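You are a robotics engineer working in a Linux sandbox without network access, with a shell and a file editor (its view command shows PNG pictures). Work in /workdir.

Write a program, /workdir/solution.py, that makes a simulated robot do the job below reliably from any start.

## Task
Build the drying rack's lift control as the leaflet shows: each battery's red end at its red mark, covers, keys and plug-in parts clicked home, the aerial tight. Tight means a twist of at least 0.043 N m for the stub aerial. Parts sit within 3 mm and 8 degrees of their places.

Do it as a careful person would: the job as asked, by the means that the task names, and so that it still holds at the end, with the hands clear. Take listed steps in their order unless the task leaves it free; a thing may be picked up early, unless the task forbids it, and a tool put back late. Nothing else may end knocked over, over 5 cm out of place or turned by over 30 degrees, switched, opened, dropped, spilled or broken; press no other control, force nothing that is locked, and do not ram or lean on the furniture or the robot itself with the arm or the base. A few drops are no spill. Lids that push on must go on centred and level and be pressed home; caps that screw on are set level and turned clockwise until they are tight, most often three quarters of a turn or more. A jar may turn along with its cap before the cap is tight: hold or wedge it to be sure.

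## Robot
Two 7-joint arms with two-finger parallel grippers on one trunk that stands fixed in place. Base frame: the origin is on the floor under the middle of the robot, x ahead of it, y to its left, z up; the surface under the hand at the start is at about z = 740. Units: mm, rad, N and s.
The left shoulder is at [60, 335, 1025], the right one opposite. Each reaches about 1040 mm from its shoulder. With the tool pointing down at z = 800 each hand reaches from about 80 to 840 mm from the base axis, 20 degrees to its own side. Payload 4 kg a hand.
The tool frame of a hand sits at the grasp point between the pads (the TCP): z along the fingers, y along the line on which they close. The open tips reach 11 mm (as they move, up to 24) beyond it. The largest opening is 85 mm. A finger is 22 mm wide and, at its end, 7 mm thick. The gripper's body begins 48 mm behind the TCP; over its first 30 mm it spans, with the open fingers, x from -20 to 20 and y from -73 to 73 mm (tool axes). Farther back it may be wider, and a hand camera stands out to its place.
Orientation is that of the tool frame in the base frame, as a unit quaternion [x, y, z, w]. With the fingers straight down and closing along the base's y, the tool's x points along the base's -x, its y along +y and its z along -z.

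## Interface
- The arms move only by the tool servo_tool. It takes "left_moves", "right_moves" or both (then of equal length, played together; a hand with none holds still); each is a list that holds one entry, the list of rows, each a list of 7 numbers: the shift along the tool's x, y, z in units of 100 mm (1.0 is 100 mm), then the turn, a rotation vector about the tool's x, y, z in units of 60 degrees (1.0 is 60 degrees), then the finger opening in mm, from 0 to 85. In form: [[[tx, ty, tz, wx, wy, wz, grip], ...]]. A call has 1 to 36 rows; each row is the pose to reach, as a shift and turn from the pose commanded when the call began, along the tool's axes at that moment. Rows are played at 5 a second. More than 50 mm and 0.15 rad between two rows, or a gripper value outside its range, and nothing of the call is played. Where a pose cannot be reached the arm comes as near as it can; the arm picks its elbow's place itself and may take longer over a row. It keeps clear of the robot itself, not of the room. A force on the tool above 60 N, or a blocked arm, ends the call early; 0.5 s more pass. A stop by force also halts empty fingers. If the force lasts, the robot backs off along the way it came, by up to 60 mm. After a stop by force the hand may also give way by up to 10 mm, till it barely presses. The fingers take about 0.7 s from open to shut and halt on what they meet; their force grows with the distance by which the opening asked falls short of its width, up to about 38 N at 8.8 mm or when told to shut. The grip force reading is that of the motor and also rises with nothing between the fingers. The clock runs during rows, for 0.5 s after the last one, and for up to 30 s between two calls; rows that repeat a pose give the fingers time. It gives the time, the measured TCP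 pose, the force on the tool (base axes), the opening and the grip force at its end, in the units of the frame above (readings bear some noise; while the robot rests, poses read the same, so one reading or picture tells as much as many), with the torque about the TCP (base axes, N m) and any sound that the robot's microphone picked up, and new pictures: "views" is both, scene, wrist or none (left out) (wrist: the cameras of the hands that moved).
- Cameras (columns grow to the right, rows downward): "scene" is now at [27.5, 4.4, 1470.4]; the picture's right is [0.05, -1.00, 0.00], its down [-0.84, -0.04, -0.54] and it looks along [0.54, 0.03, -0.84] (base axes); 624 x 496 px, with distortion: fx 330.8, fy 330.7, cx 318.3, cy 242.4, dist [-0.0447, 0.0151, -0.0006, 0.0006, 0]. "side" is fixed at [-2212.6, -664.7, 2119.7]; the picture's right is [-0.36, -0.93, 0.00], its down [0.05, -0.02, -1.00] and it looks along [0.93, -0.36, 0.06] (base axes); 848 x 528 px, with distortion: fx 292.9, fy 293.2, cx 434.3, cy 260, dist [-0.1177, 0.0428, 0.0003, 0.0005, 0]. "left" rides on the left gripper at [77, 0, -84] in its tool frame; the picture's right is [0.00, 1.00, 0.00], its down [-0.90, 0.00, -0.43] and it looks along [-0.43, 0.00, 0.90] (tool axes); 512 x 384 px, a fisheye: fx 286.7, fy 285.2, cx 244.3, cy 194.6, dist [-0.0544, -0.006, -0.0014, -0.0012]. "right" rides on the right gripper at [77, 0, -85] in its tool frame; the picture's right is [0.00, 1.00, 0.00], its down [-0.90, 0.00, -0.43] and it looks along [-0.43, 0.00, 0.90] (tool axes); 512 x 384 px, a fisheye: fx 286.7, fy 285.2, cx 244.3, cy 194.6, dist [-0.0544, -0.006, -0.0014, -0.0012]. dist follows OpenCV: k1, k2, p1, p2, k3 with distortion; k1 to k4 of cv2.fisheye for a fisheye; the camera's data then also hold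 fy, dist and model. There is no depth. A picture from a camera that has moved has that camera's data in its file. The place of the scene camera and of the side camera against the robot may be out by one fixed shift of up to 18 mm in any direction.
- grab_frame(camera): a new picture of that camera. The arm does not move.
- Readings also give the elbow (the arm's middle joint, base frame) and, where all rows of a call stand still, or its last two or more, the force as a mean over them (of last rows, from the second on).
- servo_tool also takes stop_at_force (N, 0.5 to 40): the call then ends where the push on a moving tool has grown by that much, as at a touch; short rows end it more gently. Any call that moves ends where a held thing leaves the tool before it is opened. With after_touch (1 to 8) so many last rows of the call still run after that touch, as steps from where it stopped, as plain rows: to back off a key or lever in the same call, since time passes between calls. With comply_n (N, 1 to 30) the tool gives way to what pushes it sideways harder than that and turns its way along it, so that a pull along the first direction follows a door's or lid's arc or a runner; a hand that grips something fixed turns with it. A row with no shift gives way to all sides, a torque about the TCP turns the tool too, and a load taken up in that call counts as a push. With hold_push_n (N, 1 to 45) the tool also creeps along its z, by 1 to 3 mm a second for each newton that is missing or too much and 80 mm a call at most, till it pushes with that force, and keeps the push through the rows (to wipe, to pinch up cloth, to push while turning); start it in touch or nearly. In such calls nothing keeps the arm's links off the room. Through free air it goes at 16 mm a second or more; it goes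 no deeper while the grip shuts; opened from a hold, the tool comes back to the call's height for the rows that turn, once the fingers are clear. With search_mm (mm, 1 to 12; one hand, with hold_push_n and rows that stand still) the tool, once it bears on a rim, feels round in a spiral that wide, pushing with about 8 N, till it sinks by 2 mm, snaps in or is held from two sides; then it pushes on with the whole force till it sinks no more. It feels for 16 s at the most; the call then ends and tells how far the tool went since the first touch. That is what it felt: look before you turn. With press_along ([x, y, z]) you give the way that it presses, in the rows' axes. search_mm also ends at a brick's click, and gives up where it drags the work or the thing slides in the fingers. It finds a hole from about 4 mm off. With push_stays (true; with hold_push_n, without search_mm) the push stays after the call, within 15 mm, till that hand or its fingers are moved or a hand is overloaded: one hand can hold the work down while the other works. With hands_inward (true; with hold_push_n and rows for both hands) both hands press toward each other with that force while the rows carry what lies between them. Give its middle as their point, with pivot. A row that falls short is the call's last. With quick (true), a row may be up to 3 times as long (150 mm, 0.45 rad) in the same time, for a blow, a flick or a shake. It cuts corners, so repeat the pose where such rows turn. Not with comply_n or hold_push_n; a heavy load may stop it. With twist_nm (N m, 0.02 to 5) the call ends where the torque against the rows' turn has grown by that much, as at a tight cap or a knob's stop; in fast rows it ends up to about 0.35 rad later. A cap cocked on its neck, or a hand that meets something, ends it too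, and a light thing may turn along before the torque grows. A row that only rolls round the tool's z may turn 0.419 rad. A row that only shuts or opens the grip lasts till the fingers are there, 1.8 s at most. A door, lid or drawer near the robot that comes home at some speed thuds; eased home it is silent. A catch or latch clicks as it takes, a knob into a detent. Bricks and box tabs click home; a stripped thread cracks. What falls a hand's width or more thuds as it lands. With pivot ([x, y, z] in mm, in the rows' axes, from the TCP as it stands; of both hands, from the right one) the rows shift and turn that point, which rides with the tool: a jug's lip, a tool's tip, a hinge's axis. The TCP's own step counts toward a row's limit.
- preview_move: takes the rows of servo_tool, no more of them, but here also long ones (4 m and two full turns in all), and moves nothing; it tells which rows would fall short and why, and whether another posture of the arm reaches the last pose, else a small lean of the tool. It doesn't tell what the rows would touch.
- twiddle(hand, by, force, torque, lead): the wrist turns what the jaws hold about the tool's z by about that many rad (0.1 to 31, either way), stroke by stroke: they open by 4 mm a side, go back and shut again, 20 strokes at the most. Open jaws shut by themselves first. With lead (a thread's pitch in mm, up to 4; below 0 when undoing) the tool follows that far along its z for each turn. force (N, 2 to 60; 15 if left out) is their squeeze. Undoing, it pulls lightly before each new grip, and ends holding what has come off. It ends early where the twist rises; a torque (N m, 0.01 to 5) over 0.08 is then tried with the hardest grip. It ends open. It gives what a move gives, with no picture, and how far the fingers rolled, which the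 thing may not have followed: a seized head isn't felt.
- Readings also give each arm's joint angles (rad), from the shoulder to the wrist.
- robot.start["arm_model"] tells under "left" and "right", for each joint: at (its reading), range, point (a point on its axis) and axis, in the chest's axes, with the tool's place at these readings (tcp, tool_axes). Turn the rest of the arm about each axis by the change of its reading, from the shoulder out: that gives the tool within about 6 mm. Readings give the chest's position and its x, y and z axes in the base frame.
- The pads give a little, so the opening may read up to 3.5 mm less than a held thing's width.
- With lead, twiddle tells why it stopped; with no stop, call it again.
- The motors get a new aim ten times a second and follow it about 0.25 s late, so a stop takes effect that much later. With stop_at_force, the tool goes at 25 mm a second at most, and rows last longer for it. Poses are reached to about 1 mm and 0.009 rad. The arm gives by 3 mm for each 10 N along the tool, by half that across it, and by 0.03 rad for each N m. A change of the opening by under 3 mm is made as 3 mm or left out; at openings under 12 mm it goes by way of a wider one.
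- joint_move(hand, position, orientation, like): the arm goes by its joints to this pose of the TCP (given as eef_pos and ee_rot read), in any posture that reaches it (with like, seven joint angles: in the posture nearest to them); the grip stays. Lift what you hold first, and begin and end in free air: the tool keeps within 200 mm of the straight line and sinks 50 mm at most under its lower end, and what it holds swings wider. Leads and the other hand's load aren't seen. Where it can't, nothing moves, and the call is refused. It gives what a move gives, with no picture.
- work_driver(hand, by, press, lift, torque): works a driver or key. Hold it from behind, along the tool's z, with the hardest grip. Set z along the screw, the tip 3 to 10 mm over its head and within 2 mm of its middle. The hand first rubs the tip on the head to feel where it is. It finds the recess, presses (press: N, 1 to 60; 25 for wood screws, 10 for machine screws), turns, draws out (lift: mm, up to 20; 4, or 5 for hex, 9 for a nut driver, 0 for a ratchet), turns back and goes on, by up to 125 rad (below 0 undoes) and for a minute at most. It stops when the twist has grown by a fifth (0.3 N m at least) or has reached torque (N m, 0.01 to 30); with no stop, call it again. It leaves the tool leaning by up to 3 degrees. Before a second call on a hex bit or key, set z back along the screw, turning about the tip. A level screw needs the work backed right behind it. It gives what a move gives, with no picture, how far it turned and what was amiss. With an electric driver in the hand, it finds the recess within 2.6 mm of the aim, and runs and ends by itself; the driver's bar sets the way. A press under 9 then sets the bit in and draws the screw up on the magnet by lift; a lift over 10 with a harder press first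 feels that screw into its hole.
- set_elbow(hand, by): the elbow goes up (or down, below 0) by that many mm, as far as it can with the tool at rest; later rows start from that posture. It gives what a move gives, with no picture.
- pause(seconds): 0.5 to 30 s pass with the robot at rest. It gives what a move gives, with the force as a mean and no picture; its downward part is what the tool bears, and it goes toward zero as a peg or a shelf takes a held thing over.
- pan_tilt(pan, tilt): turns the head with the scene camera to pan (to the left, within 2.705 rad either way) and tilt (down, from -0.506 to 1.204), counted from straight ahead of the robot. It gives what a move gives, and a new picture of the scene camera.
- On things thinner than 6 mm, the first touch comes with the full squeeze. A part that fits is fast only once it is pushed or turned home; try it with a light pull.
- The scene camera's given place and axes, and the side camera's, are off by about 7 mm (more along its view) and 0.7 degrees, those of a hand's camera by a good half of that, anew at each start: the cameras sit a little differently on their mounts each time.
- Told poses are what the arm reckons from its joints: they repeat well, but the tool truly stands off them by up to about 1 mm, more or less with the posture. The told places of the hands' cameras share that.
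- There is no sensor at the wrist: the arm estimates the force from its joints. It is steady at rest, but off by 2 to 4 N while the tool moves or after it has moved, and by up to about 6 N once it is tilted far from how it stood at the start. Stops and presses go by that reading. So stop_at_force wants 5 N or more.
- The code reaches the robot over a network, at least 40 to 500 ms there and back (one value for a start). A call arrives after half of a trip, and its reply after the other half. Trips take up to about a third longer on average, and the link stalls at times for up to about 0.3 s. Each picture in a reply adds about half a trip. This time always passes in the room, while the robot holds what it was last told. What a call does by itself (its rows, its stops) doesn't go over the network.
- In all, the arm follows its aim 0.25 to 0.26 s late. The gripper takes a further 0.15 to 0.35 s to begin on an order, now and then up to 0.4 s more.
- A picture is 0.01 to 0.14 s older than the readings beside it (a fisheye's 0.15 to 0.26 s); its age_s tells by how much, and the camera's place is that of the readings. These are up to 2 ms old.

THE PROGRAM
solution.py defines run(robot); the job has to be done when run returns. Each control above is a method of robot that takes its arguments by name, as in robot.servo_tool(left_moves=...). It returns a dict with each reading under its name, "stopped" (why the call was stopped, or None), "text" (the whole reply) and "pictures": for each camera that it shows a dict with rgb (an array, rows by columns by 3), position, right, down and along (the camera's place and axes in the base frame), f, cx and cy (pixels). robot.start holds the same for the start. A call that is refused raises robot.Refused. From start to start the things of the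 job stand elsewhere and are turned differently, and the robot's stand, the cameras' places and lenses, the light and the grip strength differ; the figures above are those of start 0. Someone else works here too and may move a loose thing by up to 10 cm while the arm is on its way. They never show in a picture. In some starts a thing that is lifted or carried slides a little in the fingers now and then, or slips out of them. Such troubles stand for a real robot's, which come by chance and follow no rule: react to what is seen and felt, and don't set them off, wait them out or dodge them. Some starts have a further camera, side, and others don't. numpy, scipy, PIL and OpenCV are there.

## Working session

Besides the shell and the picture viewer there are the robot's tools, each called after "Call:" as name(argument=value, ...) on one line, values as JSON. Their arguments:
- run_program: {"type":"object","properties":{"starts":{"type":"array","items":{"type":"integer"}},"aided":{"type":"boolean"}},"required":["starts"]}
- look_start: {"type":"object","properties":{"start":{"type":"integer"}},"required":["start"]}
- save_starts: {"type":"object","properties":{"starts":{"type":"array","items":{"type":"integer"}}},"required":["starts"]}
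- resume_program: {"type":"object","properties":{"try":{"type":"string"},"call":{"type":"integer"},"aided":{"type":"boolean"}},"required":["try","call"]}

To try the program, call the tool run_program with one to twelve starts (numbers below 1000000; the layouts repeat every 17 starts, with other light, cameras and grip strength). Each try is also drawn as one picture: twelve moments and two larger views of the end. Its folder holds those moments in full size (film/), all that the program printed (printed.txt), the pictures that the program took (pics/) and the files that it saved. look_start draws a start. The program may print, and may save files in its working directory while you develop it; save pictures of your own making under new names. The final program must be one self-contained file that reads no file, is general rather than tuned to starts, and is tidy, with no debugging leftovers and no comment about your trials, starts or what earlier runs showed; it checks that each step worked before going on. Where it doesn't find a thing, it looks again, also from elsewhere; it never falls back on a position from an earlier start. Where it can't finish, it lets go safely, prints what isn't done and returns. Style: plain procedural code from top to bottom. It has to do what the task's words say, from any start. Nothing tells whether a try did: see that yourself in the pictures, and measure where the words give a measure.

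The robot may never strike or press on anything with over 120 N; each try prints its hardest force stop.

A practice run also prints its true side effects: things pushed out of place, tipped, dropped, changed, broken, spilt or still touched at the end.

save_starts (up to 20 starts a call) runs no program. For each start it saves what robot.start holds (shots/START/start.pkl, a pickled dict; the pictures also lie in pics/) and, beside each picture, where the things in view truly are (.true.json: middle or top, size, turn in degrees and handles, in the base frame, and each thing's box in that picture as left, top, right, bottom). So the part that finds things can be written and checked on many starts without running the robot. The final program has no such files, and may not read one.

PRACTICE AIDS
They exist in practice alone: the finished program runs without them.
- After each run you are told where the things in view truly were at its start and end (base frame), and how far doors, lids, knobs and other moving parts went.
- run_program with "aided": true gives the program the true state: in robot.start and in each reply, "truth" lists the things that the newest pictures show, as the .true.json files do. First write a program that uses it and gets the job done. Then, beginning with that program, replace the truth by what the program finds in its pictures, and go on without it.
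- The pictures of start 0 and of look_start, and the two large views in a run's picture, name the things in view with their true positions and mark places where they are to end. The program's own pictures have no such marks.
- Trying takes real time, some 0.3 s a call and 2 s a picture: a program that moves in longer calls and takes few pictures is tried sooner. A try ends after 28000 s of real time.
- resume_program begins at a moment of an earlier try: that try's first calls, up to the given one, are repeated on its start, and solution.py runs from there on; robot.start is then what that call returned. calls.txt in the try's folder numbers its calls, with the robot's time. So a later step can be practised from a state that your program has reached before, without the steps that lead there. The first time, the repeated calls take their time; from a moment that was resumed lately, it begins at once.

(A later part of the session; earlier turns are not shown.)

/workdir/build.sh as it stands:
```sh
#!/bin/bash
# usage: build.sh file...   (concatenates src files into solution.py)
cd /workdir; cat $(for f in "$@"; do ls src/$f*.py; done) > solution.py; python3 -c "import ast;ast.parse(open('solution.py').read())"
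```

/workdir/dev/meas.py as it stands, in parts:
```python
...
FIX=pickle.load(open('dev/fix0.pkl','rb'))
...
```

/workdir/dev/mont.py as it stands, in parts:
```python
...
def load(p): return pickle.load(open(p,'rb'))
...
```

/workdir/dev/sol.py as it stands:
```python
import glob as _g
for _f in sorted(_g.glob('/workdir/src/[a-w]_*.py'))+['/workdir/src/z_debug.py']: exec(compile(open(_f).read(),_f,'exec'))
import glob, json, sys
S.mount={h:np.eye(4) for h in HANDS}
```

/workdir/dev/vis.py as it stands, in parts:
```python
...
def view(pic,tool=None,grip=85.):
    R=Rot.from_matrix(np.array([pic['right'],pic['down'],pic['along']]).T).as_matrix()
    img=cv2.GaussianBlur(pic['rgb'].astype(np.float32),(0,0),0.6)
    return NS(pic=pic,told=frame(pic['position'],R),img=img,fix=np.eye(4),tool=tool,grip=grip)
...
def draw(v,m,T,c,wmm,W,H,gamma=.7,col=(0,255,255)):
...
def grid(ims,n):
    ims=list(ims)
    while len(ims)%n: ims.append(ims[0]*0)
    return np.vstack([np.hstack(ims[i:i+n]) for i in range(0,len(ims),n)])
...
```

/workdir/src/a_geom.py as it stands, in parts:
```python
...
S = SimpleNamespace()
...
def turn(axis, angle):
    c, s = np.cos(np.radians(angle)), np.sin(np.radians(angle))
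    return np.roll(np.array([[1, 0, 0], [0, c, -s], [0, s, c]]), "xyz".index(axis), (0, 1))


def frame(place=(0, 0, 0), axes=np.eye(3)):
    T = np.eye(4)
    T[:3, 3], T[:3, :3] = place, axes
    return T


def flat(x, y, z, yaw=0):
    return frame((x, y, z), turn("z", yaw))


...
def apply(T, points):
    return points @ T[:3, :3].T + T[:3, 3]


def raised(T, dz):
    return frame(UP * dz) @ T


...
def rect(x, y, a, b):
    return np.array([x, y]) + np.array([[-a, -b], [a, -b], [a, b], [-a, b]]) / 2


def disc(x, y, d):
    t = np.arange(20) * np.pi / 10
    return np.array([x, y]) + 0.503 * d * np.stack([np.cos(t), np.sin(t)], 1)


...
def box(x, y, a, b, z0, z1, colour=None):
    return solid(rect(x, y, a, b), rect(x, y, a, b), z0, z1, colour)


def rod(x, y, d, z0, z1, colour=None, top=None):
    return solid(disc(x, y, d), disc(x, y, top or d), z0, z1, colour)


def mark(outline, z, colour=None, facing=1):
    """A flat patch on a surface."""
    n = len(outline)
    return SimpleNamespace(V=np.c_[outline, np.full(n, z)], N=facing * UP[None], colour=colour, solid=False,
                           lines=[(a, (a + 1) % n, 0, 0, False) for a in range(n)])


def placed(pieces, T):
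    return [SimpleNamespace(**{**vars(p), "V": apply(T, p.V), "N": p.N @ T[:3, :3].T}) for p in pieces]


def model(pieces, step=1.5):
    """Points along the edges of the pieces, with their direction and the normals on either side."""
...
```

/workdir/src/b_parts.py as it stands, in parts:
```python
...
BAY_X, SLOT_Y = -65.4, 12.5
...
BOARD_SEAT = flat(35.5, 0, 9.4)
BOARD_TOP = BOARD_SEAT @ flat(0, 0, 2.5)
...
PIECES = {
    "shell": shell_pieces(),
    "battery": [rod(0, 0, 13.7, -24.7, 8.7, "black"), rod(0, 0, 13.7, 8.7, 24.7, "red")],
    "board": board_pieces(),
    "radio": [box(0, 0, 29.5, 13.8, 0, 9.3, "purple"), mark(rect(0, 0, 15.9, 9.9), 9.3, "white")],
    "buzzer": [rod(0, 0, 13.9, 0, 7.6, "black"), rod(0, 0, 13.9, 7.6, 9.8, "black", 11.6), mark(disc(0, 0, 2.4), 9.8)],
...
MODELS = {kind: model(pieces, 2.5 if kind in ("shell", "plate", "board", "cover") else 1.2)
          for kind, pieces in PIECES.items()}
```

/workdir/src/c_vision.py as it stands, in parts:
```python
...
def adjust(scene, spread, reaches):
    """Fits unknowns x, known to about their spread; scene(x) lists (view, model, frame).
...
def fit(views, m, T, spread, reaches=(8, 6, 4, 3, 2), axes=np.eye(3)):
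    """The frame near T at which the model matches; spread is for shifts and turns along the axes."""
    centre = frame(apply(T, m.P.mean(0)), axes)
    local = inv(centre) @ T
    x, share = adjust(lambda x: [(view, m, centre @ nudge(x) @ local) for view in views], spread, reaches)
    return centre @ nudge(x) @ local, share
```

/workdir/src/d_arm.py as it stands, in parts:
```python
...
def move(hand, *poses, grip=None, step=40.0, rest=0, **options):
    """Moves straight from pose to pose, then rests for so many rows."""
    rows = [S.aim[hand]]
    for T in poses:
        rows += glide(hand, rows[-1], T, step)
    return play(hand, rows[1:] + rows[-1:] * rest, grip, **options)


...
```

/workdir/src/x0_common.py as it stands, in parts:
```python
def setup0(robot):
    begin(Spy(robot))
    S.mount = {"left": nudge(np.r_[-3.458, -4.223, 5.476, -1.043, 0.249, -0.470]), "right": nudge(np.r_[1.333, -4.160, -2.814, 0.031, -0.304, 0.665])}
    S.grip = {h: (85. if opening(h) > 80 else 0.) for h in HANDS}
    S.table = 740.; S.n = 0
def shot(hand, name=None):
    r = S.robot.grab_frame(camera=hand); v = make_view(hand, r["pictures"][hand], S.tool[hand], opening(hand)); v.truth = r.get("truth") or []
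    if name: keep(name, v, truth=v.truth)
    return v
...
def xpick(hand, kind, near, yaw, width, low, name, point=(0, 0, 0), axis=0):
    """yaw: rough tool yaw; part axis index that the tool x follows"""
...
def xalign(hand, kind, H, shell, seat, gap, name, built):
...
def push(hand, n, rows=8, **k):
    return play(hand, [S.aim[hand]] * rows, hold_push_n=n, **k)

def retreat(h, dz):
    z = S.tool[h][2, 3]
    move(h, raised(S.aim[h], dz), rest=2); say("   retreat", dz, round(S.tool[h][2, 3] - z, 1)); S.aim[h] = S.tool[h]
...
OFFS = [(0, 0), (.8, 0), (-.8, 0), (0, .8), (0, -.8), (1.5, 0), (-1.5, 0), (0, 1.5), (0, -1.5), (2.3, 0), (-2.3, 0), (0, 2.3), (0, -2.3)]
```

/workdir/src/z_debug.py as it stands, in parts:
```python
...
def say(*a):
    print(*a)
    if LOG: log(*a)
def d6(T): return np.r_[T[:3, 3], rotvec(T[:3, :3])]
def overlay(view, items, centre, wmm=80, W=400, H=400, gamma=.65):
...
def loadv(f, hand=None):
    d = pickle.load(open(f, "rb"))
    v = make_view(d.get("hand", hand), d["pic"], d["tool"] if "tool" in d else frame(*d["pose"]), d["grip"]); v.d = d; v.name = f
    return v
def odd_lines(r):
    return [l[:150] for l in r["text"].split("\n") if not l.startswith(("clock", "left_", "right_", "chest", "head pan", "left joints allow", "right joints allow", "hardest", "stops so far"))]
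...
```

Call:
resume_program(try="007_start0", call=64, aided=true)

```text
start 0: the program ran to its end; ended at 404 s after 174 calls; force stops 0; side effects: none; picture: runs/010_start0/film.png
truly, at the start (base frame, mm): control back shell middle [583.0, 55.0, 748.0], turned -52.0 degrees; battery middle [371.0, 180.0, 747.0], turned 112.0 degrees; battery middle [501.0, 151.0, 747.0], turned 48.0 degrees; circuit board middle [327.0, 49.0, 753.0], turned -59.0 degrees; radio module middle [442.0, -130.0, 745.0], turned -6.0 degrees; buzzer middle [385.0, -53.0, 745.0], turned 7.0 degrees; control face plate middle [486.0, -63.0, 749.0], turned -39.0 degrees; battery cover middle [743.0, -134.0, 749.0], turned 75.0 degrees; dimmer wheel middle [598.0, -154.0, 747.0], turned 104.0 degrees; stub aerial middle [642.0, -104.0, 748.0], turned 97.0 degrees; green key cap middle [455.0, 63.0, 748.0], turned 70.0 degrees; red key cap middle [715.0, -35.0, 748.0], turned 31.0 degrees; blue key cap middle [541.0, -172.0, 748.0], turned -97.0 degrees; yellow key cap middle [564.0, -251.0, 748.0], turned -38.0 degrees; control leaflet middle [678.0, 140.0, 887.0], turned -45.0 degrees; battery rest middle [444.0, 189.0, 743.0], turned -45.0 degrees
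truly, at the end (base frame, mm): control back shell middle [589.0, 54.0, 748.0], turned -51.0 degrees; battery middle [558.0, 112.0, 755.0], turned -51.0 degrees; battery middle [539.0, 96.0, 755.0], turned 129.0 degrees; circuit board middle [611.0, 27.0, 763.0], turned -51.0 degrees; radio module middle [615.0, 41.0, 758.0], turned -51.0 degrees; buzzer middle [634.0, 18.0, 758.0], turned 9.0 degrees; control face plate middle [486.0, -63.0, 749.0], turned -39.0 degrees; battery cover middle [743.0, -134.0, 749.0], turned 75.0 degrees; dimmer wheel middle [598.0, -154.0, 747.0], turned 104.0 degrees; stub aerial middle [642.0, -104.0, 748.0], turned 97.0 degrees; green key cap middle [455.0, 63.0, 748.0], turned 70.0 degrees; red key cap middle [715.0, -35.0, 748.0], turned 31.0 degrees; blue key cap middle [541.0, -172.0, 748.0], turned -97.0 degrees; yellow key cap middle [564.0, -251.0, 748.0], turned -38.0 degrees; control leaflet middle [678.0, 140.0, 887.0], turned -45.0 degrees; battery rest middle [444.0, 189.0, 743.0], turned -45.0 degrees
False
buzzer (-0.8, 0) shell moved [-0.03  0.07  0.05] q 0.39 0.61 before [-1.22  0.58  6.96] after [-0.4  -0.19  0.27] True
buzzer (0, 0.8) shell moved [-1.02 -0.69 -0.08] q 0.27 0.35 before [0.07 0.75 6.87] after [0.36 0.18 0.28] False
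buzzer (0, -0.8) shell moved [-0.23  0.39 -0.  ] q 0.23 0.34 before [-0.25 -0.74  7.15] after [ 0.05 -0.5   0.55] False
buzzer (1.5, 0) shell moved [ 0.4   0.06 -0.17] q 0.23 0.35 before [2.1  0.21 7.1 ] after [2.32 0.3  6.8 ] False
buzzer (-1.5, 0) shell moved [ 0.17 -0.3   0.08] q 0.25 0.35 before [-1.32  0.93  7.42] after [-0.95 -0.03  0.43] False
buzzer (0, 1.5) shell moved [-0.51 -0.53 -0.06] q 0.27 0.34 before [0.48 2.01 7.27] after [0.7  1.65 0.48] False
buzzer (0, -1.5) shell moved [-1.15  0.44 -0.04] q 0.22 0.34 before [-0.28 -0.75  7.22] after [ 0.12 -0.2   5.42] False
buzzer (2.3, 0) shell moved [ 0.22 -0.03  0.07] q 0.22 0.37 before [ 2.23 -0.2   7.43] after [ 3.42 -1.08  6.94] False
buzzer (-2.3, 0) shell moved [-0.01 -0.05  0.06] q 0.29 0.36 before [-1.92 -0.03  7.06] after [-1.96  0.16  6.96] False
buzzer (0, 2.3) shell moved [ 0.11  0.27 -0.12] q 0.27 0.37 before [-0.22  2.15  7.47] after [0.73 1.99 0.58] False
buzzer (0, -2.3) shell moved [-1.55  0.41  0.11] q 0.30 0.37 before [-0.36 -2.38  7.15] after [ 0.57 -2.92  7.36] False
buzzer (0, 0) shell moved [0.19 0.39 0.19] q 0.26 0.36 before [-0.61 -0.26  5.81] after [-0.44 -0.1   0.71] False
15 [-0.16 -0.24  0.71] ["stopped in row 7 (left hand): the force on the tool changed by as much as was asked; the commanded pose now lies on the row's line, as far along as th"]
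20 [ 0.49 -0.51  0.42] ["stopped in row 9 (left hand): the force on the tool changed by as much as was asked; the commanded pose now lies on the row's line, as far along as th"]
25 [ 0.86 -0.9   0.42] ["stopped in row 10 (left hand): the force on the tool changed by as much as was asked; the commanded pose now lies on the row's line, as far along as t"]
30 [ 0.54 -0.82  0.32] ["stopped in row 13 (left hand): the force on the tool changed by as much as was asked; the commanded pose now lies on the row's line, as far along as t"]
35 [ 1.72 -1.6   0.33] ["stopped in row 14 (left hand): the force on the tool changed by as much as was asked; the commanded pose now lies on the row's line, as far along as t"]
40 [ 3.15 -2.87  0.44] ["stopped in row 16 (left hand): the force on the tool changed by as much as was asked; the commanded pose now lies on the row's line, as far along as t"]
   retreat 40 39.9
```

```bash
cd /workdir; grep -v '^  #' runs/010_start0/log.txt | cut -c1-160 | head -34
```

```text
   retreat 70 49.0
radio fit [ 442.07 -129.84  740.22    0.01    0.01   -5.  ] 0.7154649
down [ 443.  -129.9  766.8] off [ 0.93 -0.06 -0.12] F [1.3, -0.8, -0.3] M [0.03, 0.2, 0.0] g 28.1 0.1 []
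shut [ 443.  -129.9  766.8] off [ 0.93 -0.06 -0.12] F [1.7, -1.2, 0.3] M [0.1, 0.27, 0.01] g 13.9 38.2 []
 held [  -0.88   -0.04   26.58 -179.87   -0.29    0.15] [ 0.42 -0.41 -0.09  0.38  0.12  0.52] 0.7729785
 over [ 0.36  0.13 -0.    0.12  0.17  0.15] 0.77601653
 shell [584.93  54.42 740.44  -0.06   0.51 -50.43] 0.6439065
radio (0, 0) shell moved [ 0.14 -0.37  0.03] q 0.77 0.64 before [-0.75 -0.5   6.99] after [ 0.24 -0.1   2.9 ] False
radio (0.8, 0) shell moved [-0.12 -0.2  -0.06] q 0.74 0.66 before [-0.01 -0.83  6.09] after [0.58 0.02 2.8 ] False
radio (-0.8, 0) shell moved [0.06 0.21 0.05] q 0.75 0.65 before [-1.34 -0.33  6.67] after [-0.5  -0.11  6.48] False
radio (0, 0.8) shell moved [0.54 0.2  0.03] q 0.77 0.63 before [0.06 0.82 6.7 ] after [0.93 0.92 3.01] False
radio (0, -0.8) shell moved [-0.49 -0.02 -0.01] q 0.75 0.63 before [-0.73 -0.92  6.53] after [-0.14 -0.56  6.33] False
radio (1.5, 0) shell moved [ 0.73  0.04 -0.  ] q 0.75 0.63 before [1.15 0.29 7.1 ] after [1.02 0.28 5.9 ] False
radio (-1.5, 0) shell moved [-0.07  0.08 -0.01] q 0.73 0.60 before [-1.06  0.14  7.12] after [-0.71  0.24  6.72] False
radio (0, 1.5) shell moved [ 0.1   0.04 -0.03] q 0.73 0.64 before [-0.46  1.62  6.82] after [-0.67  1.53  6.82] False
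radio (0, -1.5) shell moved [0.05 0.26 0.  ] q 0.78 0.64 before [ 0.59 -1.69  6.8 ] after [ 0.8 -1.6  6.7] False
radio (2.3, 0) shell moved [-0.08 -0.16 -0.02] q 0.75 0.62 before [3.06 0.41 6.96] after [2.96 0.21 6.96] False
radio (-2.3, 0) shell moved [ 0.05 -0.15  0.06] q 0.75 0.63 before [-2.17  0.07  7.21] after [-1.9   0.24  6.82] False
radio (0, 2.3) shell moved [ 0.03  0.2  -0.05] q 0.77 0.64 before [0.38 1.81 6.84] after [0.79 2.   6.85] False
radio (0, -2.3) shell moved [0.19 0.04 0.  ] q 0.77 0.64 before [ 0.05 -3.35  6.82] after [ 0.91 -2.63  6.94] False
radio (0, 0) shell moved [ 0.04 -0.08  0.01] q 0.74 0.62 before [-0.02  0.36  6.63] after [0.14 0.33 3.24] False
15 [0.96 0.62 2.94] ["stopped in row 7 (left hand): the force on the tool changed by as much as was asked; the commanded pose now lies on the row's line, as far
20 [0.59 0.52 2.94] ["stopped in row 9 (left hand): the force on the tool changed by as much as was asked; the commanded pose now lies on the row's line, as far
25 [0.19 0.28 2.73] ["stopped in row 10 (left hand): the force on the tool changed by as much as was asked; the commanded pose now lies on the row's line, as fa
30 [1.09 0.73 2.45] ["stopped in row 12 (left hand): the force on the tool changed by as much as was asked; the commanded pose now lies on the row's line, as fa
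35 [2.91 1.14 1.08] ['heard: snap']
   retreat 40 39.9
buzzer fit [385.05 -52.94 739.94   0.01   0.     6.9 ] 0.65531844
down [385.8 -53.3 767.1] off [ 0.75 -0.36  0.18] F [-0.1, -1.2, -0.2] M [0.21, 0.03, 0.03] g 27.6 0.1 []
shut [385.9 -53.4 767.3] off [ 0.85 -0.46  0.38] F [-0.3, -1.2, -0.1] M [0.17, 0.02, 0.04] g 13.9 37.7 []
 held [  -0.88    0.38   27.36 -156.89   88.22   -0.01] [ 0.42 -0.7  -0.25  0.    0.09  0.01] 0.45878896
 over [ 0.11  0.02 -0.05 -0.16 -0.02  0.  ] 0.39605463
 shell [587.22  52.72 741.03  -0.12   0.68 -50.34] 0.6104076
buzzer (0, 0) shell moved [ 0.29 -0.35 -0.08] q 0.42 0.62 before [ 0.38 -0.28  7.63] after [ 0.6  -0.63  1.74] False
```

```bash
cd /workdir; cat >> src/x0_common.py <<'E'

def searching(h, kind, H, shell, seat, built, start, offsets, force=10, width=3):
    m = model(built, 2.5)
    for dx, dy in offsets:
        G = shell @ seat @ inv(H)
        move(h, raised(S.aim[h], 18), rest=1); S.aim[h] = S.tool[h]; move(h, raised(G, start + 8), step=8, rest=2)
        v = shot(h); T, q1 = fit([v], MODELS[kind], S.tool[h] @ H, [1, 1, .4, 1, 1, 1]); H = inv(S.tool[h]) @ T
        v.screens += placed(PIECES[kind], T); new, q = fit([v], m, shell, [3, 3, .1, .05, .05, 3]); moved = d6(inv(shell) @ new)[[0, 1, 5]]; shell = new
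        want = shell @ seat @ frame((dx, dy, 0)) @ inv(H)
        move(h, raised(want, start + 4), raised(want, -15), step=1.5, stop_at_force=6); before = d6(inv(shell @ seat) @ S.tool[h] @ H)[:3]
        t = S.reply["clock"]
        r = push(h, force, 6, search_mm=width)
        say(kind, (dx, dy), "shell moved", moved, "q %.2f %.2f" % (q1, q), "before", before, "after", d6(inv(shell @ seat) @ S.tool[h] @ H)[:3], round(r["clock"] - t, 1), [l for l in r["text"].split("\n") if "search" in l or "heard" in l or "stopped" in l] or odd_lines(r))
    return H, shell
E
cat > src/x1_exp.py <<'E'
def run(robot):
    setup0(robot)
    h = "left"; S.grip[h] = 54.
    retreat(h, 70)
    built = list(PIECES["shell"])
    for side in (1, -1): built += placed(PIECES["battery"], frame([BAY_X, side * SLOT_Y, 15], turn("y", 90 * side)))
    built += placed(PIECES['board'], BOARD_SEAT); shell = flat(585, 54, 740.5, -51)
    for kind, near, yaw, width, low, seat, start, top in (
            ("radio", [442, -130], 174, 13.8, 2.5, BOARD_TOP @ flat(-8, 12.5, 0), 6, 9.3),):
        H = xpick(h, kind, near, yaw, width, low, kind, axis=None if kind == "buzzer" else 0)
        H, shell = xalign(h, kind, H, shell, seat, 28, kind, built)
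        H, shell = searching(h, kind, H, shell, seat, built, start, OFFS[5:] + [(0, 0)], 10)
E
./build.sh a_ b_ c_ d_ z_ x0 x1
```

```text
(no output)
```

Call:
resume_program(try="007_start0", call=64, aided=true)

```text
start 0: the program ran to its end; ended at 331 s after 55 calls; force stops 0; side effects: ct board is still touched; ct radio is still touched; picture: runs/011_start0/film.png
truly, at the start (base frame, mm): control back shell middle [583.0, 55.0, 748.0], turned -52.0 degrees; battery middle [371.0, 180.0, 747.0], turned 112.0 degrees; battery middle [501.0, 151.0, 747.0], turned 48.0 degrees; circuit board middle [327.0, 49.0, 753.0], turned -59.0 degrees; radio module middle [442.0, -130.0, 745.0], turned -6.0 degrees; buzzer middle [385.0, -53.0, 745.0], turned 7.0 degrees; control face plate middle [486.0, -63.0, 749.0], turned -39.0 degrees; battery cover middle [743.0, -134.0, 749.0], turned 75.0 degrees; dimmer wheel middle [598.0, -154.0, 747.0], turned 104.0 degrees; stub aerial middle [642.0, -104.0, 748.0], turned 97.0 degrees; green key cap middle [455.0, 63.0, 748.0], turned 70.0 degrees; red key cap middle [715.0, -35.0, 748.0], turned 31.0 degrees; blue key cap middle [541.0, -172.0, 748.0], turned -97.0 degrees; yellow key cap middle [564.0, -251.0, 748.0], turned -38.0 degrees; control leaflet middle [678.0, 140.0, 887.0], turned -45.0 degrees; battery rest middle [444.0, 189.0, 743.0], turned -45.0 degrees
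truly, at the end (base frame, mm): control back shell middle [567.0, 47.0, 748.0], turned -54.0 degrees; battery middle [539.0, 107.0, 755.0], turned -54.0 degrees; battery middle [519.0, 93.0, 755.0], turned 126.0 degrees; circuit board middle [591.0, 21.0, 769.0], turned -54.0 degrees; radio module middle [616.0, 43.0, 753.0], turned -52.0 degrees; buzzer middle [385.0, -53.0, 745.0], turned 7.0 degrees; control face plate middle [486.0, -63.0, 749.0], turned -39.0 degrees; battery cover middle [743.0, -134.0, 749.0], turned 75.0 degrees; dimmer wheel middle [598.0, -154.0, 747.0], turned 104.0 degrees; stub aerial middle [642.0, -104.0, 748.0], turned 97.0 degrees; green key cap middle [455.0, 63.0, 748.0], turned 70.0 degrees; red key cap middle [715.0, -35.0, 748.0], turned 31.0 degrees; blue key cap middle [541.0, -172.0, 748.0], turned -97.0 degrees; yellow key cap middle [564.0, -251.0, 748.0], turned -38.0 degrees; control leaflet middle [678.0, 140.0, 887.0], turned -45.0 degrees; battery rest middle [444.0, 189.0, 743.0], turned -45.0 degrees
   retreat 70 49.0
radio fit [ 442.29 -129.79  740.07    0.01    0.01   -5.27] 0.7192824
down [ 443.1 -129.9  766.2] off [ 0.81 -0.11 -0.72] F [0.3, 0.6, -0.3] M [-0.17, 0.1, -0.04] g 28.1 0.0 []
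shut [ 443.2 -130.   766.5] off [ 0.91 -0.21 -0.42] F [0.0, 0.5, -0.1] M [-0.14, 0.06, -0.04] g 13.9 37.6 []
 held [ -0.97  -0.07  26.43 179.89   0.     0.19] [ 0.25 -1.01 -0.06  0.26  0.18  0.38] 0.7438067
 over [ 0.57  0.09 -0.02  0.03  0.25 -0.14] 0.7264221
 shell [584.94  54.12 740.37  -0.02   0.46 -50.46] 0.6474943
radio (1.5, 0) shell moved [-0.08 -0.17  0.08] q 0.77 0.64 before [1.29 0.34 5.06] after [3.24 2.34 2.48] 17.5 ['the left tool went since the first touch: [2.2, 0.1, 0.0]']
radio (-1.5, 0) shell moved [2.24 1.97 0.06] q 0.76 0.60 before [-1.57 -0.36  6.22] after [ 0.41 -4.22  2.51] 17.3 ['the left tool went since the first touch: [-2.2, -4.2, -4.0]']
radio (0, 1.5) shell moved [-0.98 -1.07  0.34] q 0.76 0.31 before [0.58 1.17 6.27] after [-5.08 13.63  1.08] 12.1 ['stopped in row 6 (left hand): it sank and bears again, or is held from two sides; the commanded pose is now the measured one']
radio (0, -1.5) shell moved [-0.54 -0.69 -0.86] q 0.76 0.27 before [ 0.95 -1.26  6.56] after [ 3.28 -9.17  2.34] 17.3 ['the left tool went since the first touch: [-5.2, -6.5, -3.9]']
radio (2.3, 0) shell moved [-1.59 -0.28 -0.99] q 0.73 0.25 before [ 3.19 -0.06  6.4 ] after [ 0.26 11.91  1.04] 10.7 ['stopped in row 6 (left hand): it sank and bears again, or is held from two sides; the commanded pose is now the measured one']
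radio (-2.3, 0) shell moved [-0.8  -0.56  0.13] q 0.78 0.26 before [-2.2   0.59  6.3 ] after [-6.49  8.13  1.2 ] 11.1 ['stopped in row 6 (left hand): it sank and bears again, or is held from two sides; the commanded pose is now the measured one']
radio (0, 2.3) shell moved [-0.91 -0.21 -0.17] q 0.78 0.24 before [-0.41  2.71  4.51] after [-6.86 13.61 -1.  ] 14.0 ['stopped in row 6 (left hand): it sank and bears again, or is held from two sides; the commanded pose is now the measured one']
radio (0, -2.3) shell moved [ 0.54  0.47 -0.64] q 0.77 0.23 before [ 0.66 -1.78  6.35] after [ 1.44 -1.27  3.06] 17.4 ['the left tool went since the first touch: [0.4, -0.1, -3.0]']
radio (0, 0) shell moved [0.56 0.14 0.16] q 0.68 0.21 before [0.35 0.29 1.24] after [ 1.66  5.07 -3.12] 17.3 ['the left tool went since the first touch: [4.1, 2.0, -4.3]']
```

```bash
cd /workdir; grep -v '^  #' runs/011_start0/log.txt | cut -c1-360 | sed -n 8,11p
```

```text
radio (1.5, 0) shell moved [-0.08 -0.17  0.08] q 0.77 0.64 before [1.29 0.34 5.06] after [3.24 2.34 2.48] 17.5 ['the left tool went since the first touch: [2.2, 0.1, 0.0]']
radio (-1.5, 0) shell moved [2.24 1.97 0.06] q 0.76 0.60 before [-1.57 -0.36  6.22] after [ 0.41 -4.22  2.51] 17.3 ['the left tool went since the first touch: [-2.2, -4.2, -4.0]']
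radio (0, 1.5) shell moved [-0.98 -1.07  0.34] q 0.76 0.31 before [0.58 1.17 6.27] after [-5.08 13.63  1.08] 12.1 ['stopped in row 6 (left hand): it sank and bears again, or is held from two sides; the commanded pose is now the measured one']
radio (0, -1.5) shell moved [-0.54 -0.69 -0.86] q 0.76 0.27 before [ 0.95 -1.26  6.56] after [ 3.28 -9.17  2.34] 17.3 ['the left tool went since the first touch: [-5.2, -6.5, -3.9]']
```

```bash
cd /workdir; cat > dev/m2.py <<'E'
from meas import *
import meas
from vis import *
def lv(f,h):
    d=pickle.load(open(f,'rb')); v=view(d['pic'],d['tool'],d['grip']); v.name=f; return v
import sys
ims=[]
for f,c in (('009_start0/plate_look',[486,-63,757]),('009_start0/plate_done',[611,24,765]),('009_start0/cover_done',[548,102,765]),('008_start0/buzzer_done',[620,30,755]),('008_start0/radio_done',[620,30,755]),('007_start0/board_done',[620,20,755])):
    v=lv('runs/'+f+'.pkl',''); v.fix=FIX['right' if '009' in f else 'left']
    ims.append(draw(v,None,None,c,120,640,560,.6))
cv2.imwrite('/tmp/a.png',grid(ims,3))
E
PYTHONPATH=dev python3 dev/m2.py
```

```text
Traceback (most recent call last):
  File "/workdir/dev/m2.py", line 1, in <module>
    from meas import *
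  File "/workdir/dev/meas.py", line 2, in <module>
    from vis import *
  File "/workdir/dev/vis.py", line 1, in <module>
    import numpy as np, cv2, pickle, glob
ModuleNotFoundError: No module named 'cv2'
```

View /tmp/a.png

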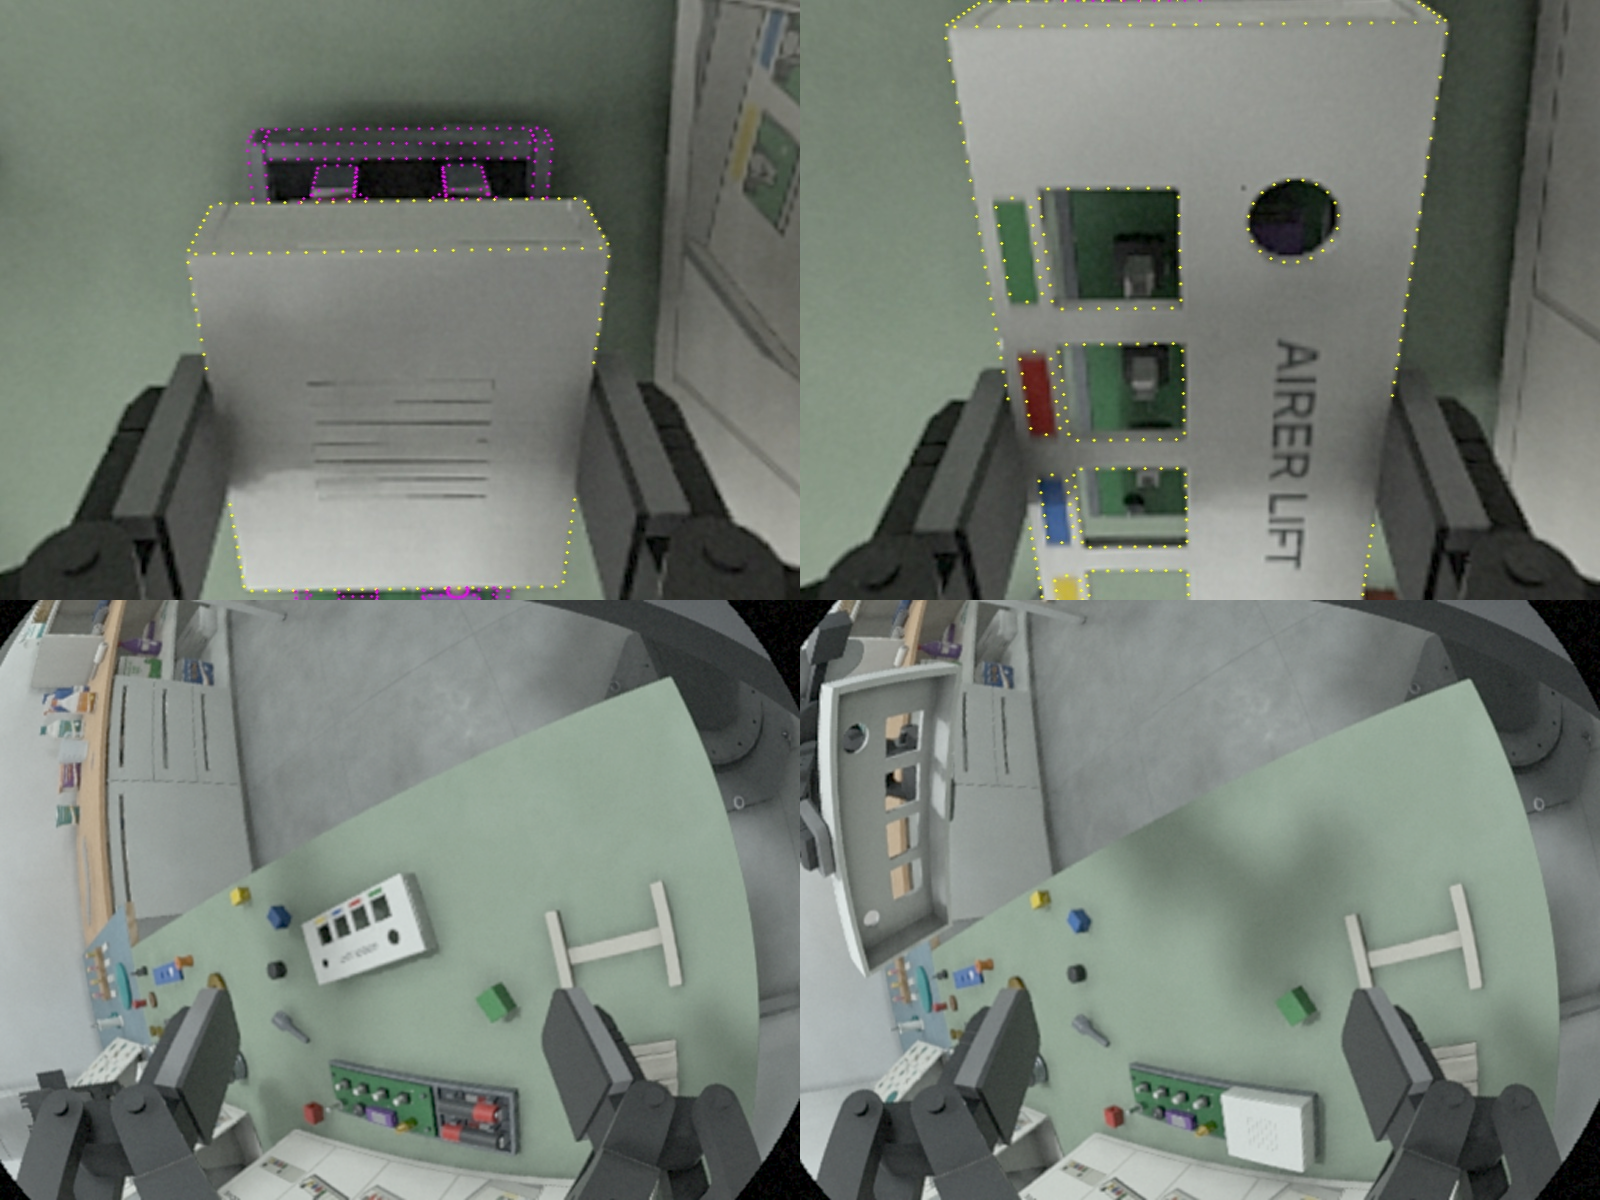

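```bash
cd /workdir/dev; cat > meas2.py <<'E'
from sol import *
S.mount=pickle.load(open('fix0.pkl','rb'))
def measure(V,build,p0,T0,sd=1.5,out='/tmp/a.png',w=120,W=600,H=450,n=3,centre=None,show=None,rounds=4,g=.55,first=(8,6,4,3,2)):
    keys=list(p0); cache={}
    def mod(x):
        k=tuple(x)
        if k not in cache: cache[k]=build(SimpleNamespace(**dict(zip(keys,x))))
        return cache[k]
    p=np.array(list(p0.values()),float)
    Ts=[T0[k] if isinstance(T0,list) else T0 for k in range(len(V))]
    for r in range(rounds):
        m=mod(p)
        R=[fit([v],m,T,[2,2,1,.3,.3,2] if r==0 else [.5,.5,.5,.2,.2,.2],first if r==0 else (3,2)) for v,T in zip(V,Ts)]; Ts=[a for a,b in R]
        x,q=adjust(lambda x:[(v,mod(p+x),t) for v,t in zip(V,Ts)],[sd]*len(p),[3,2]); p=p+x
    print({k:round(float(a),1) for k,a in zip(keys,p)}); print('q',np.array([b for a,b in R])); print('z',np.array([T[2,3] for T in Ts]))
    m=mod(p); idx=show or range(len(V))
    cv2.imwrite(out,grid([overlay(V[i],[(m,Ts[i])],apply(Ts[i],np.array(centre(V[i]) if centre else [0,0,5.])),w,W,H,g) for i in idx],n))
D='../runs/004_start0/'
G=lambda s,h: [loadv(f,h) for f in sorted(glob.glob(D+s+'*pkl'))]
E
cat > m3.py <<'E'
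from meas2 import *
def build(p):
    f=box(0,0,200,58,0,p.fl); f.lines=[]; s=[f]
    for k in (-1,1):
        s+=[box(0,k*(29-p.t/2),200,p.t,0,10),box(k*(100-p.t/2),0,p.t,58-2*p.t,0,10)]
        for j in (-1,1):
            s+=[box(p.bx+j*p.cx,k*p.by,p.ct,p.cw,p.fl,17),box(p.bx+j*p.rx,k*p.by,p.rt,p.rw,p.fl,p.rh)]
            s+=[mark(rect(p.bx+j*p.mw/2,k*p.by,p.mw,p.mh),p.fl+.2)]
            for i in (-1,1): s+=[box(p.bx+j*p.px,k*p.by+i*p.py,p.pl,p.pt,p.fl,p.ph)]
    s+=[box(p.dx,0,p.dt,58-2*p.t,p.fl,p.dh)]
    for x,y,peg in ((p.x0,p.y0,1),(p.x0,-p.y0,1),(p.x1,-p.y0,1),(p.x1,p.y0,0),(p.x3,0,0)):
        s+=[rod(x,y,p.bd,p.fl,10)]
        if peg: s+=[rod(x,y,p.gd,10,p.gh,top=p.gd2)]
    return model(s,1.5)
p0=dict(fl=4,t=3,bx=-65.4,by=12.5,cx=27.1,ct=1.8,cw=7.7,rx=15,rt=5,rw=16,rh=8,mw=10,mh=13,px=17.1,py=9.1,pl=5.7,pt=2.8,ph=15,dx=-30.2,dt=2.8,dh=10,x0=-20.6,y0=16.6,x1=91.9,x3=35.6,bd=9,gd=4.2,gd2=3.5,gh=16)
measure(G('bay','left')+G('shell','left'),build,p0,flat(583,56,740,-51.3),centre=lambda v:[-62,0,5.] if 'bay' in v.name else [35,0,5.],show=[0,2,3,4,8,11],w=110)
E
python3 m3.py
```

```text
{'fl': 4.3, 't': 3.1, 'bx': -65.4, 'by': 12.6, 'cx': 27.1, 'ct': 1.8, 'cw': 7.7, 'rx': 14.1, 'rt': 5.7, 'rw': 15.5, 'rh': 8.0, 'mw': 10.1, 'mh': 13.1, 'px': 17.1, 'py': 9.1, 'pl': 5.7, 'pt': 2.8, 'ph': 15.5, 'dx': -30.2, 'dt': 2.8, 'dh': 10.0, 'x0': -20.7, 'y0': 16.6, 'x1': 91.8, 'x3': 35.7, 'bd': 8.9, 'gd': 4.0, 'gd2': 4.3, 'gh': 16.2}
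q [0.62 0.64 0.59 0.66 0.58 0.62 0.63 0.67 0.62 0.66 0.65 0.65]
z [739.8  737.92 737.82 736.87 738.95 737.69 738.72 738.13 739.13 738.17 739.07 738.58]
```

View /tmp/a.png

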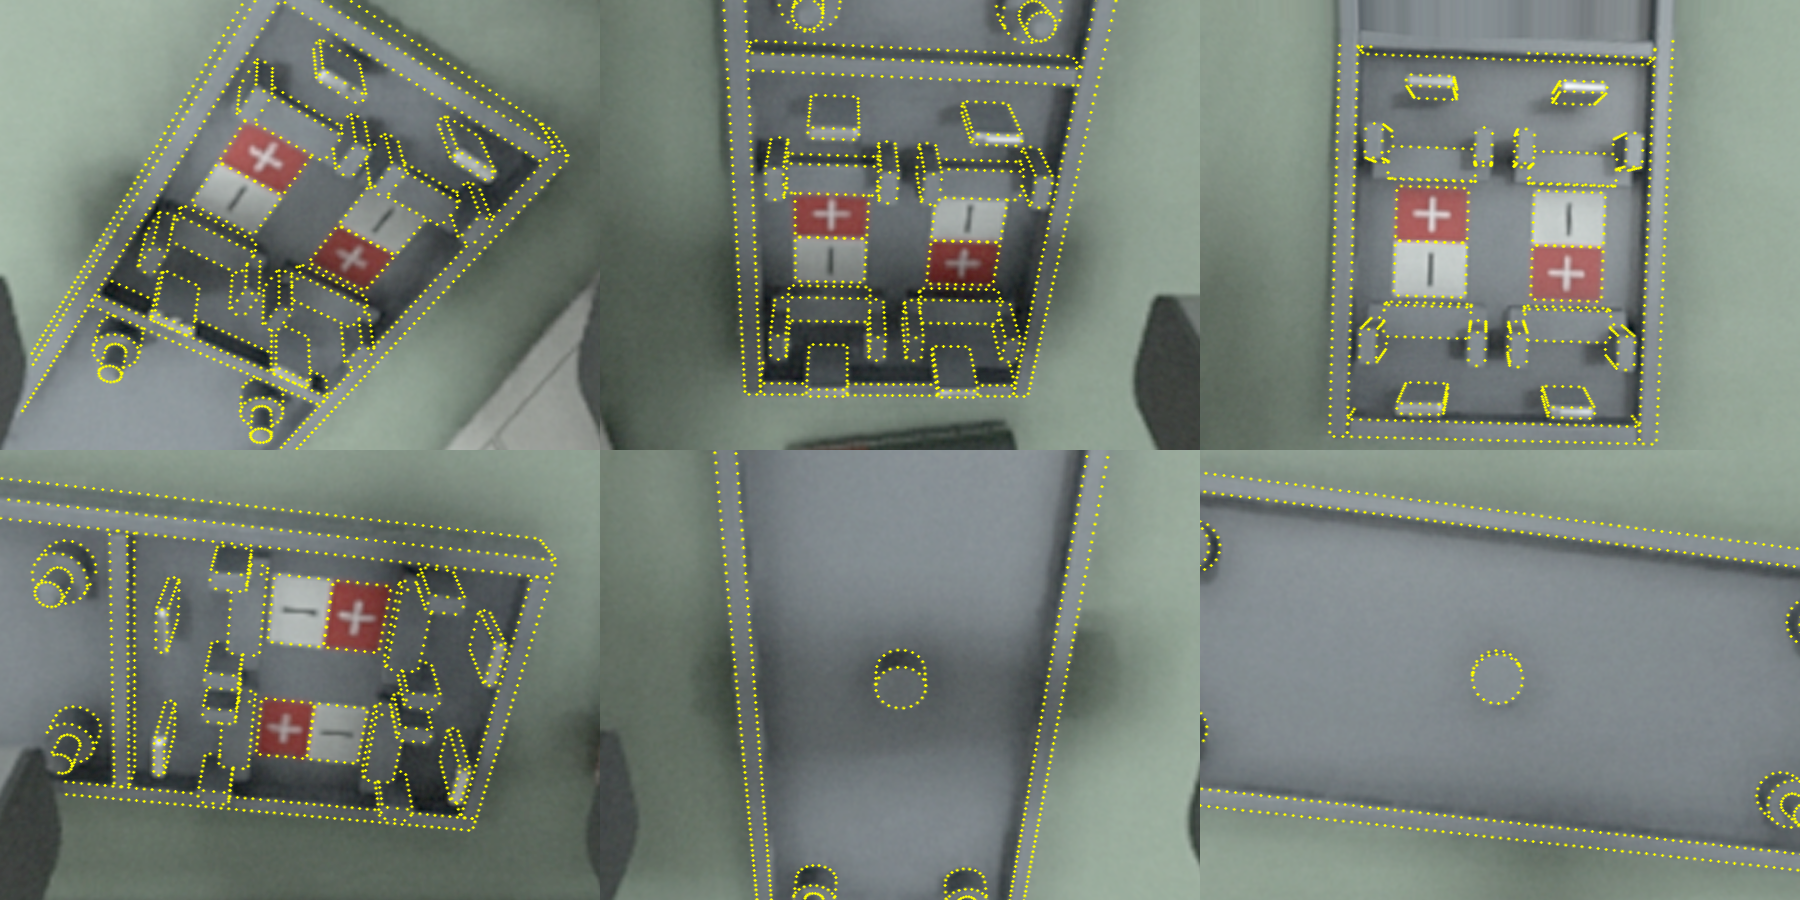

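```bash
cd /workdir/dev; cat > m4.py <<'E'
from meas2 import *
def build(p):
    s=[box(0,0,122,p.W,-3,0)]
    for k in range(4):
        x=p.kx+(k-1.5)*p.pitch
        s+=[box(x,p.ky,p.sb,p.sb,0,p.sh),box(x,p.ky,p.st,p.st,p.sh,p.sz)]
    for x,y in ((-p.hx,p.hy),(-p.hx,-p.hy),(p.hx,-p.hy)): s+=[mark(disc(x,y,p.hd),0)]
    s+=[rod(p.ax,p.ay,p.ad,0,p.ah),rod(p.ax,p.ay,p.ad2,p.ah,p.ah2,top=p.ad3)]
    s+=[rod(p.wx,p.wy,p.wd,0,p.wh),rod(p.wx,p.wy,p.wd2,p.wh,p.wh2)]
    s+=[rod(p.r0,p.ry,p.rw,0,p.rh),rod(p.r1,p.ry,p.rw,0,p.rh),rod(p.bx,p.by,p.bd,0,p.bh)]
    return model(placed(s,flat(0,0,3)),1.2)
p0=dict(W=49,kx=0,pitch=24,ky=-11.5,sb=9.8,sh=5,st=4.5,sz=14,hx=56.2,hy=16.6,hd=5.3,ax=-40,ay=12.5,ad=9.9,ah=13,ad2=6,ad3=5,ah2=23,wx=47,wy=12.5,wd=11.5,wh=8,wd2=5.5,wh2=23,r0=-17,r1=1,ry=12.5,rw=3,rh=6,bx=21,by=12.5,bd=3.5,bh=6)
V=G('board','left'); T=[flat(308,53,739,-72)]*len(V)
T=[fit([v],MODELS['board'],t,[4,4,1,.3,.3,3],(12,10,8,6,4))[0] for v,t in zip(V,T)]
V+=[loadv('../runs/007_start0/board_%s.pkl'%n) for n in ('look','done')]; T+=[flat(327.4,48.8,740,-59),flat(607,26.5,750,-51)]
measure(V,build,p0,T,show=[0,2,4,6,8,9],w=125,W=900,H=520,n=2,rounds=4)
def build(p):
    s=[box(0,0,130,p.W,0,p.h),mark(disc(p.ax,p.ay,p.ad),p.h),mark(disc(p.wx,p.wy,p.wd),p.h)]
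    for k in range(4):
        x=p.kx+(k-1.5)*p.pitch
        s+=[mark(rect(x,p.ky,p.ws,p.ws),p.h),mark(rect(x,p.my,p.ml,p.mw),p.h)]
    return model(s,1.5)
measure(G('plate','right')+[loadv('../runs/009_start0/plate_look.pkl')],build,dict(W=58,h=17.5,ax=-40,ay=12.5,ad=12,wx=47,wy=12.5,wd=8.7,kx=0,pitch=24,ky=-11.5,ws=18,my=-25,ml=15.6,mw=4.5),flat(486,-63,740,-39),out='/tmp/b.png',w=140)
E
python3 m4.py
```

```text
{'W': 49.1, 'kx': -0.1, 'pitch': 24.0, 'ky': -11.6, 'sb': 9.8, 'sh': 4.8, 'st': 4.5, 'sz': 13.1, 'hx': 56.1, 'hy': 16.5, 'hd': 5.3, 'ax': -40.1, 'ay': 12.5, 'ad': 9.8, 'ah': 12.8, 'ad2': 6.0, 'ad3': 5.6, 'ah2': 20.7, 'wx': 47.1, 'wy': 12.5, 'wd': 11.0, 'wh': 8.0, 'wd2': 5.6, 'wh2': 21.6, 'r0': -16.9, 'r1': 1.1, 'ry': 12.6, 'rw': 2.7, 'rh': 3.9, 'bx': 21.3, 'by': 12.4, 'bd': 2.7, 'bh': 3.6}
q [0.68 0.73 0.74 0.61 0.66 0.66 0.66 0.73 0.7  0.68]
z [740.28 738.19 740.36 739.   739.88 739.06 739.6  738.34 739.85 749.76]
{'W': 57.9, 'h': 17.5, 'ax': -39.9, 'ay': 12.6, 'ad': 12.3, 'wx': 47.2, 'wy': 12.5, 'wd': 8.8, 'kx': 0.1, 'pitch': 24.0, 'ky': -11.5, 'ws': 18.0, 'my': -24.5, 'ml': 15.4, 'mw': 4.2}
q [0.82 0.59 0.91 0.4  0.92 0.35 0.84 0.3  0.94]
z [745.26 745.72 745.15 731.54 745.85 738.85 744.79 737.69 740.46]
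```

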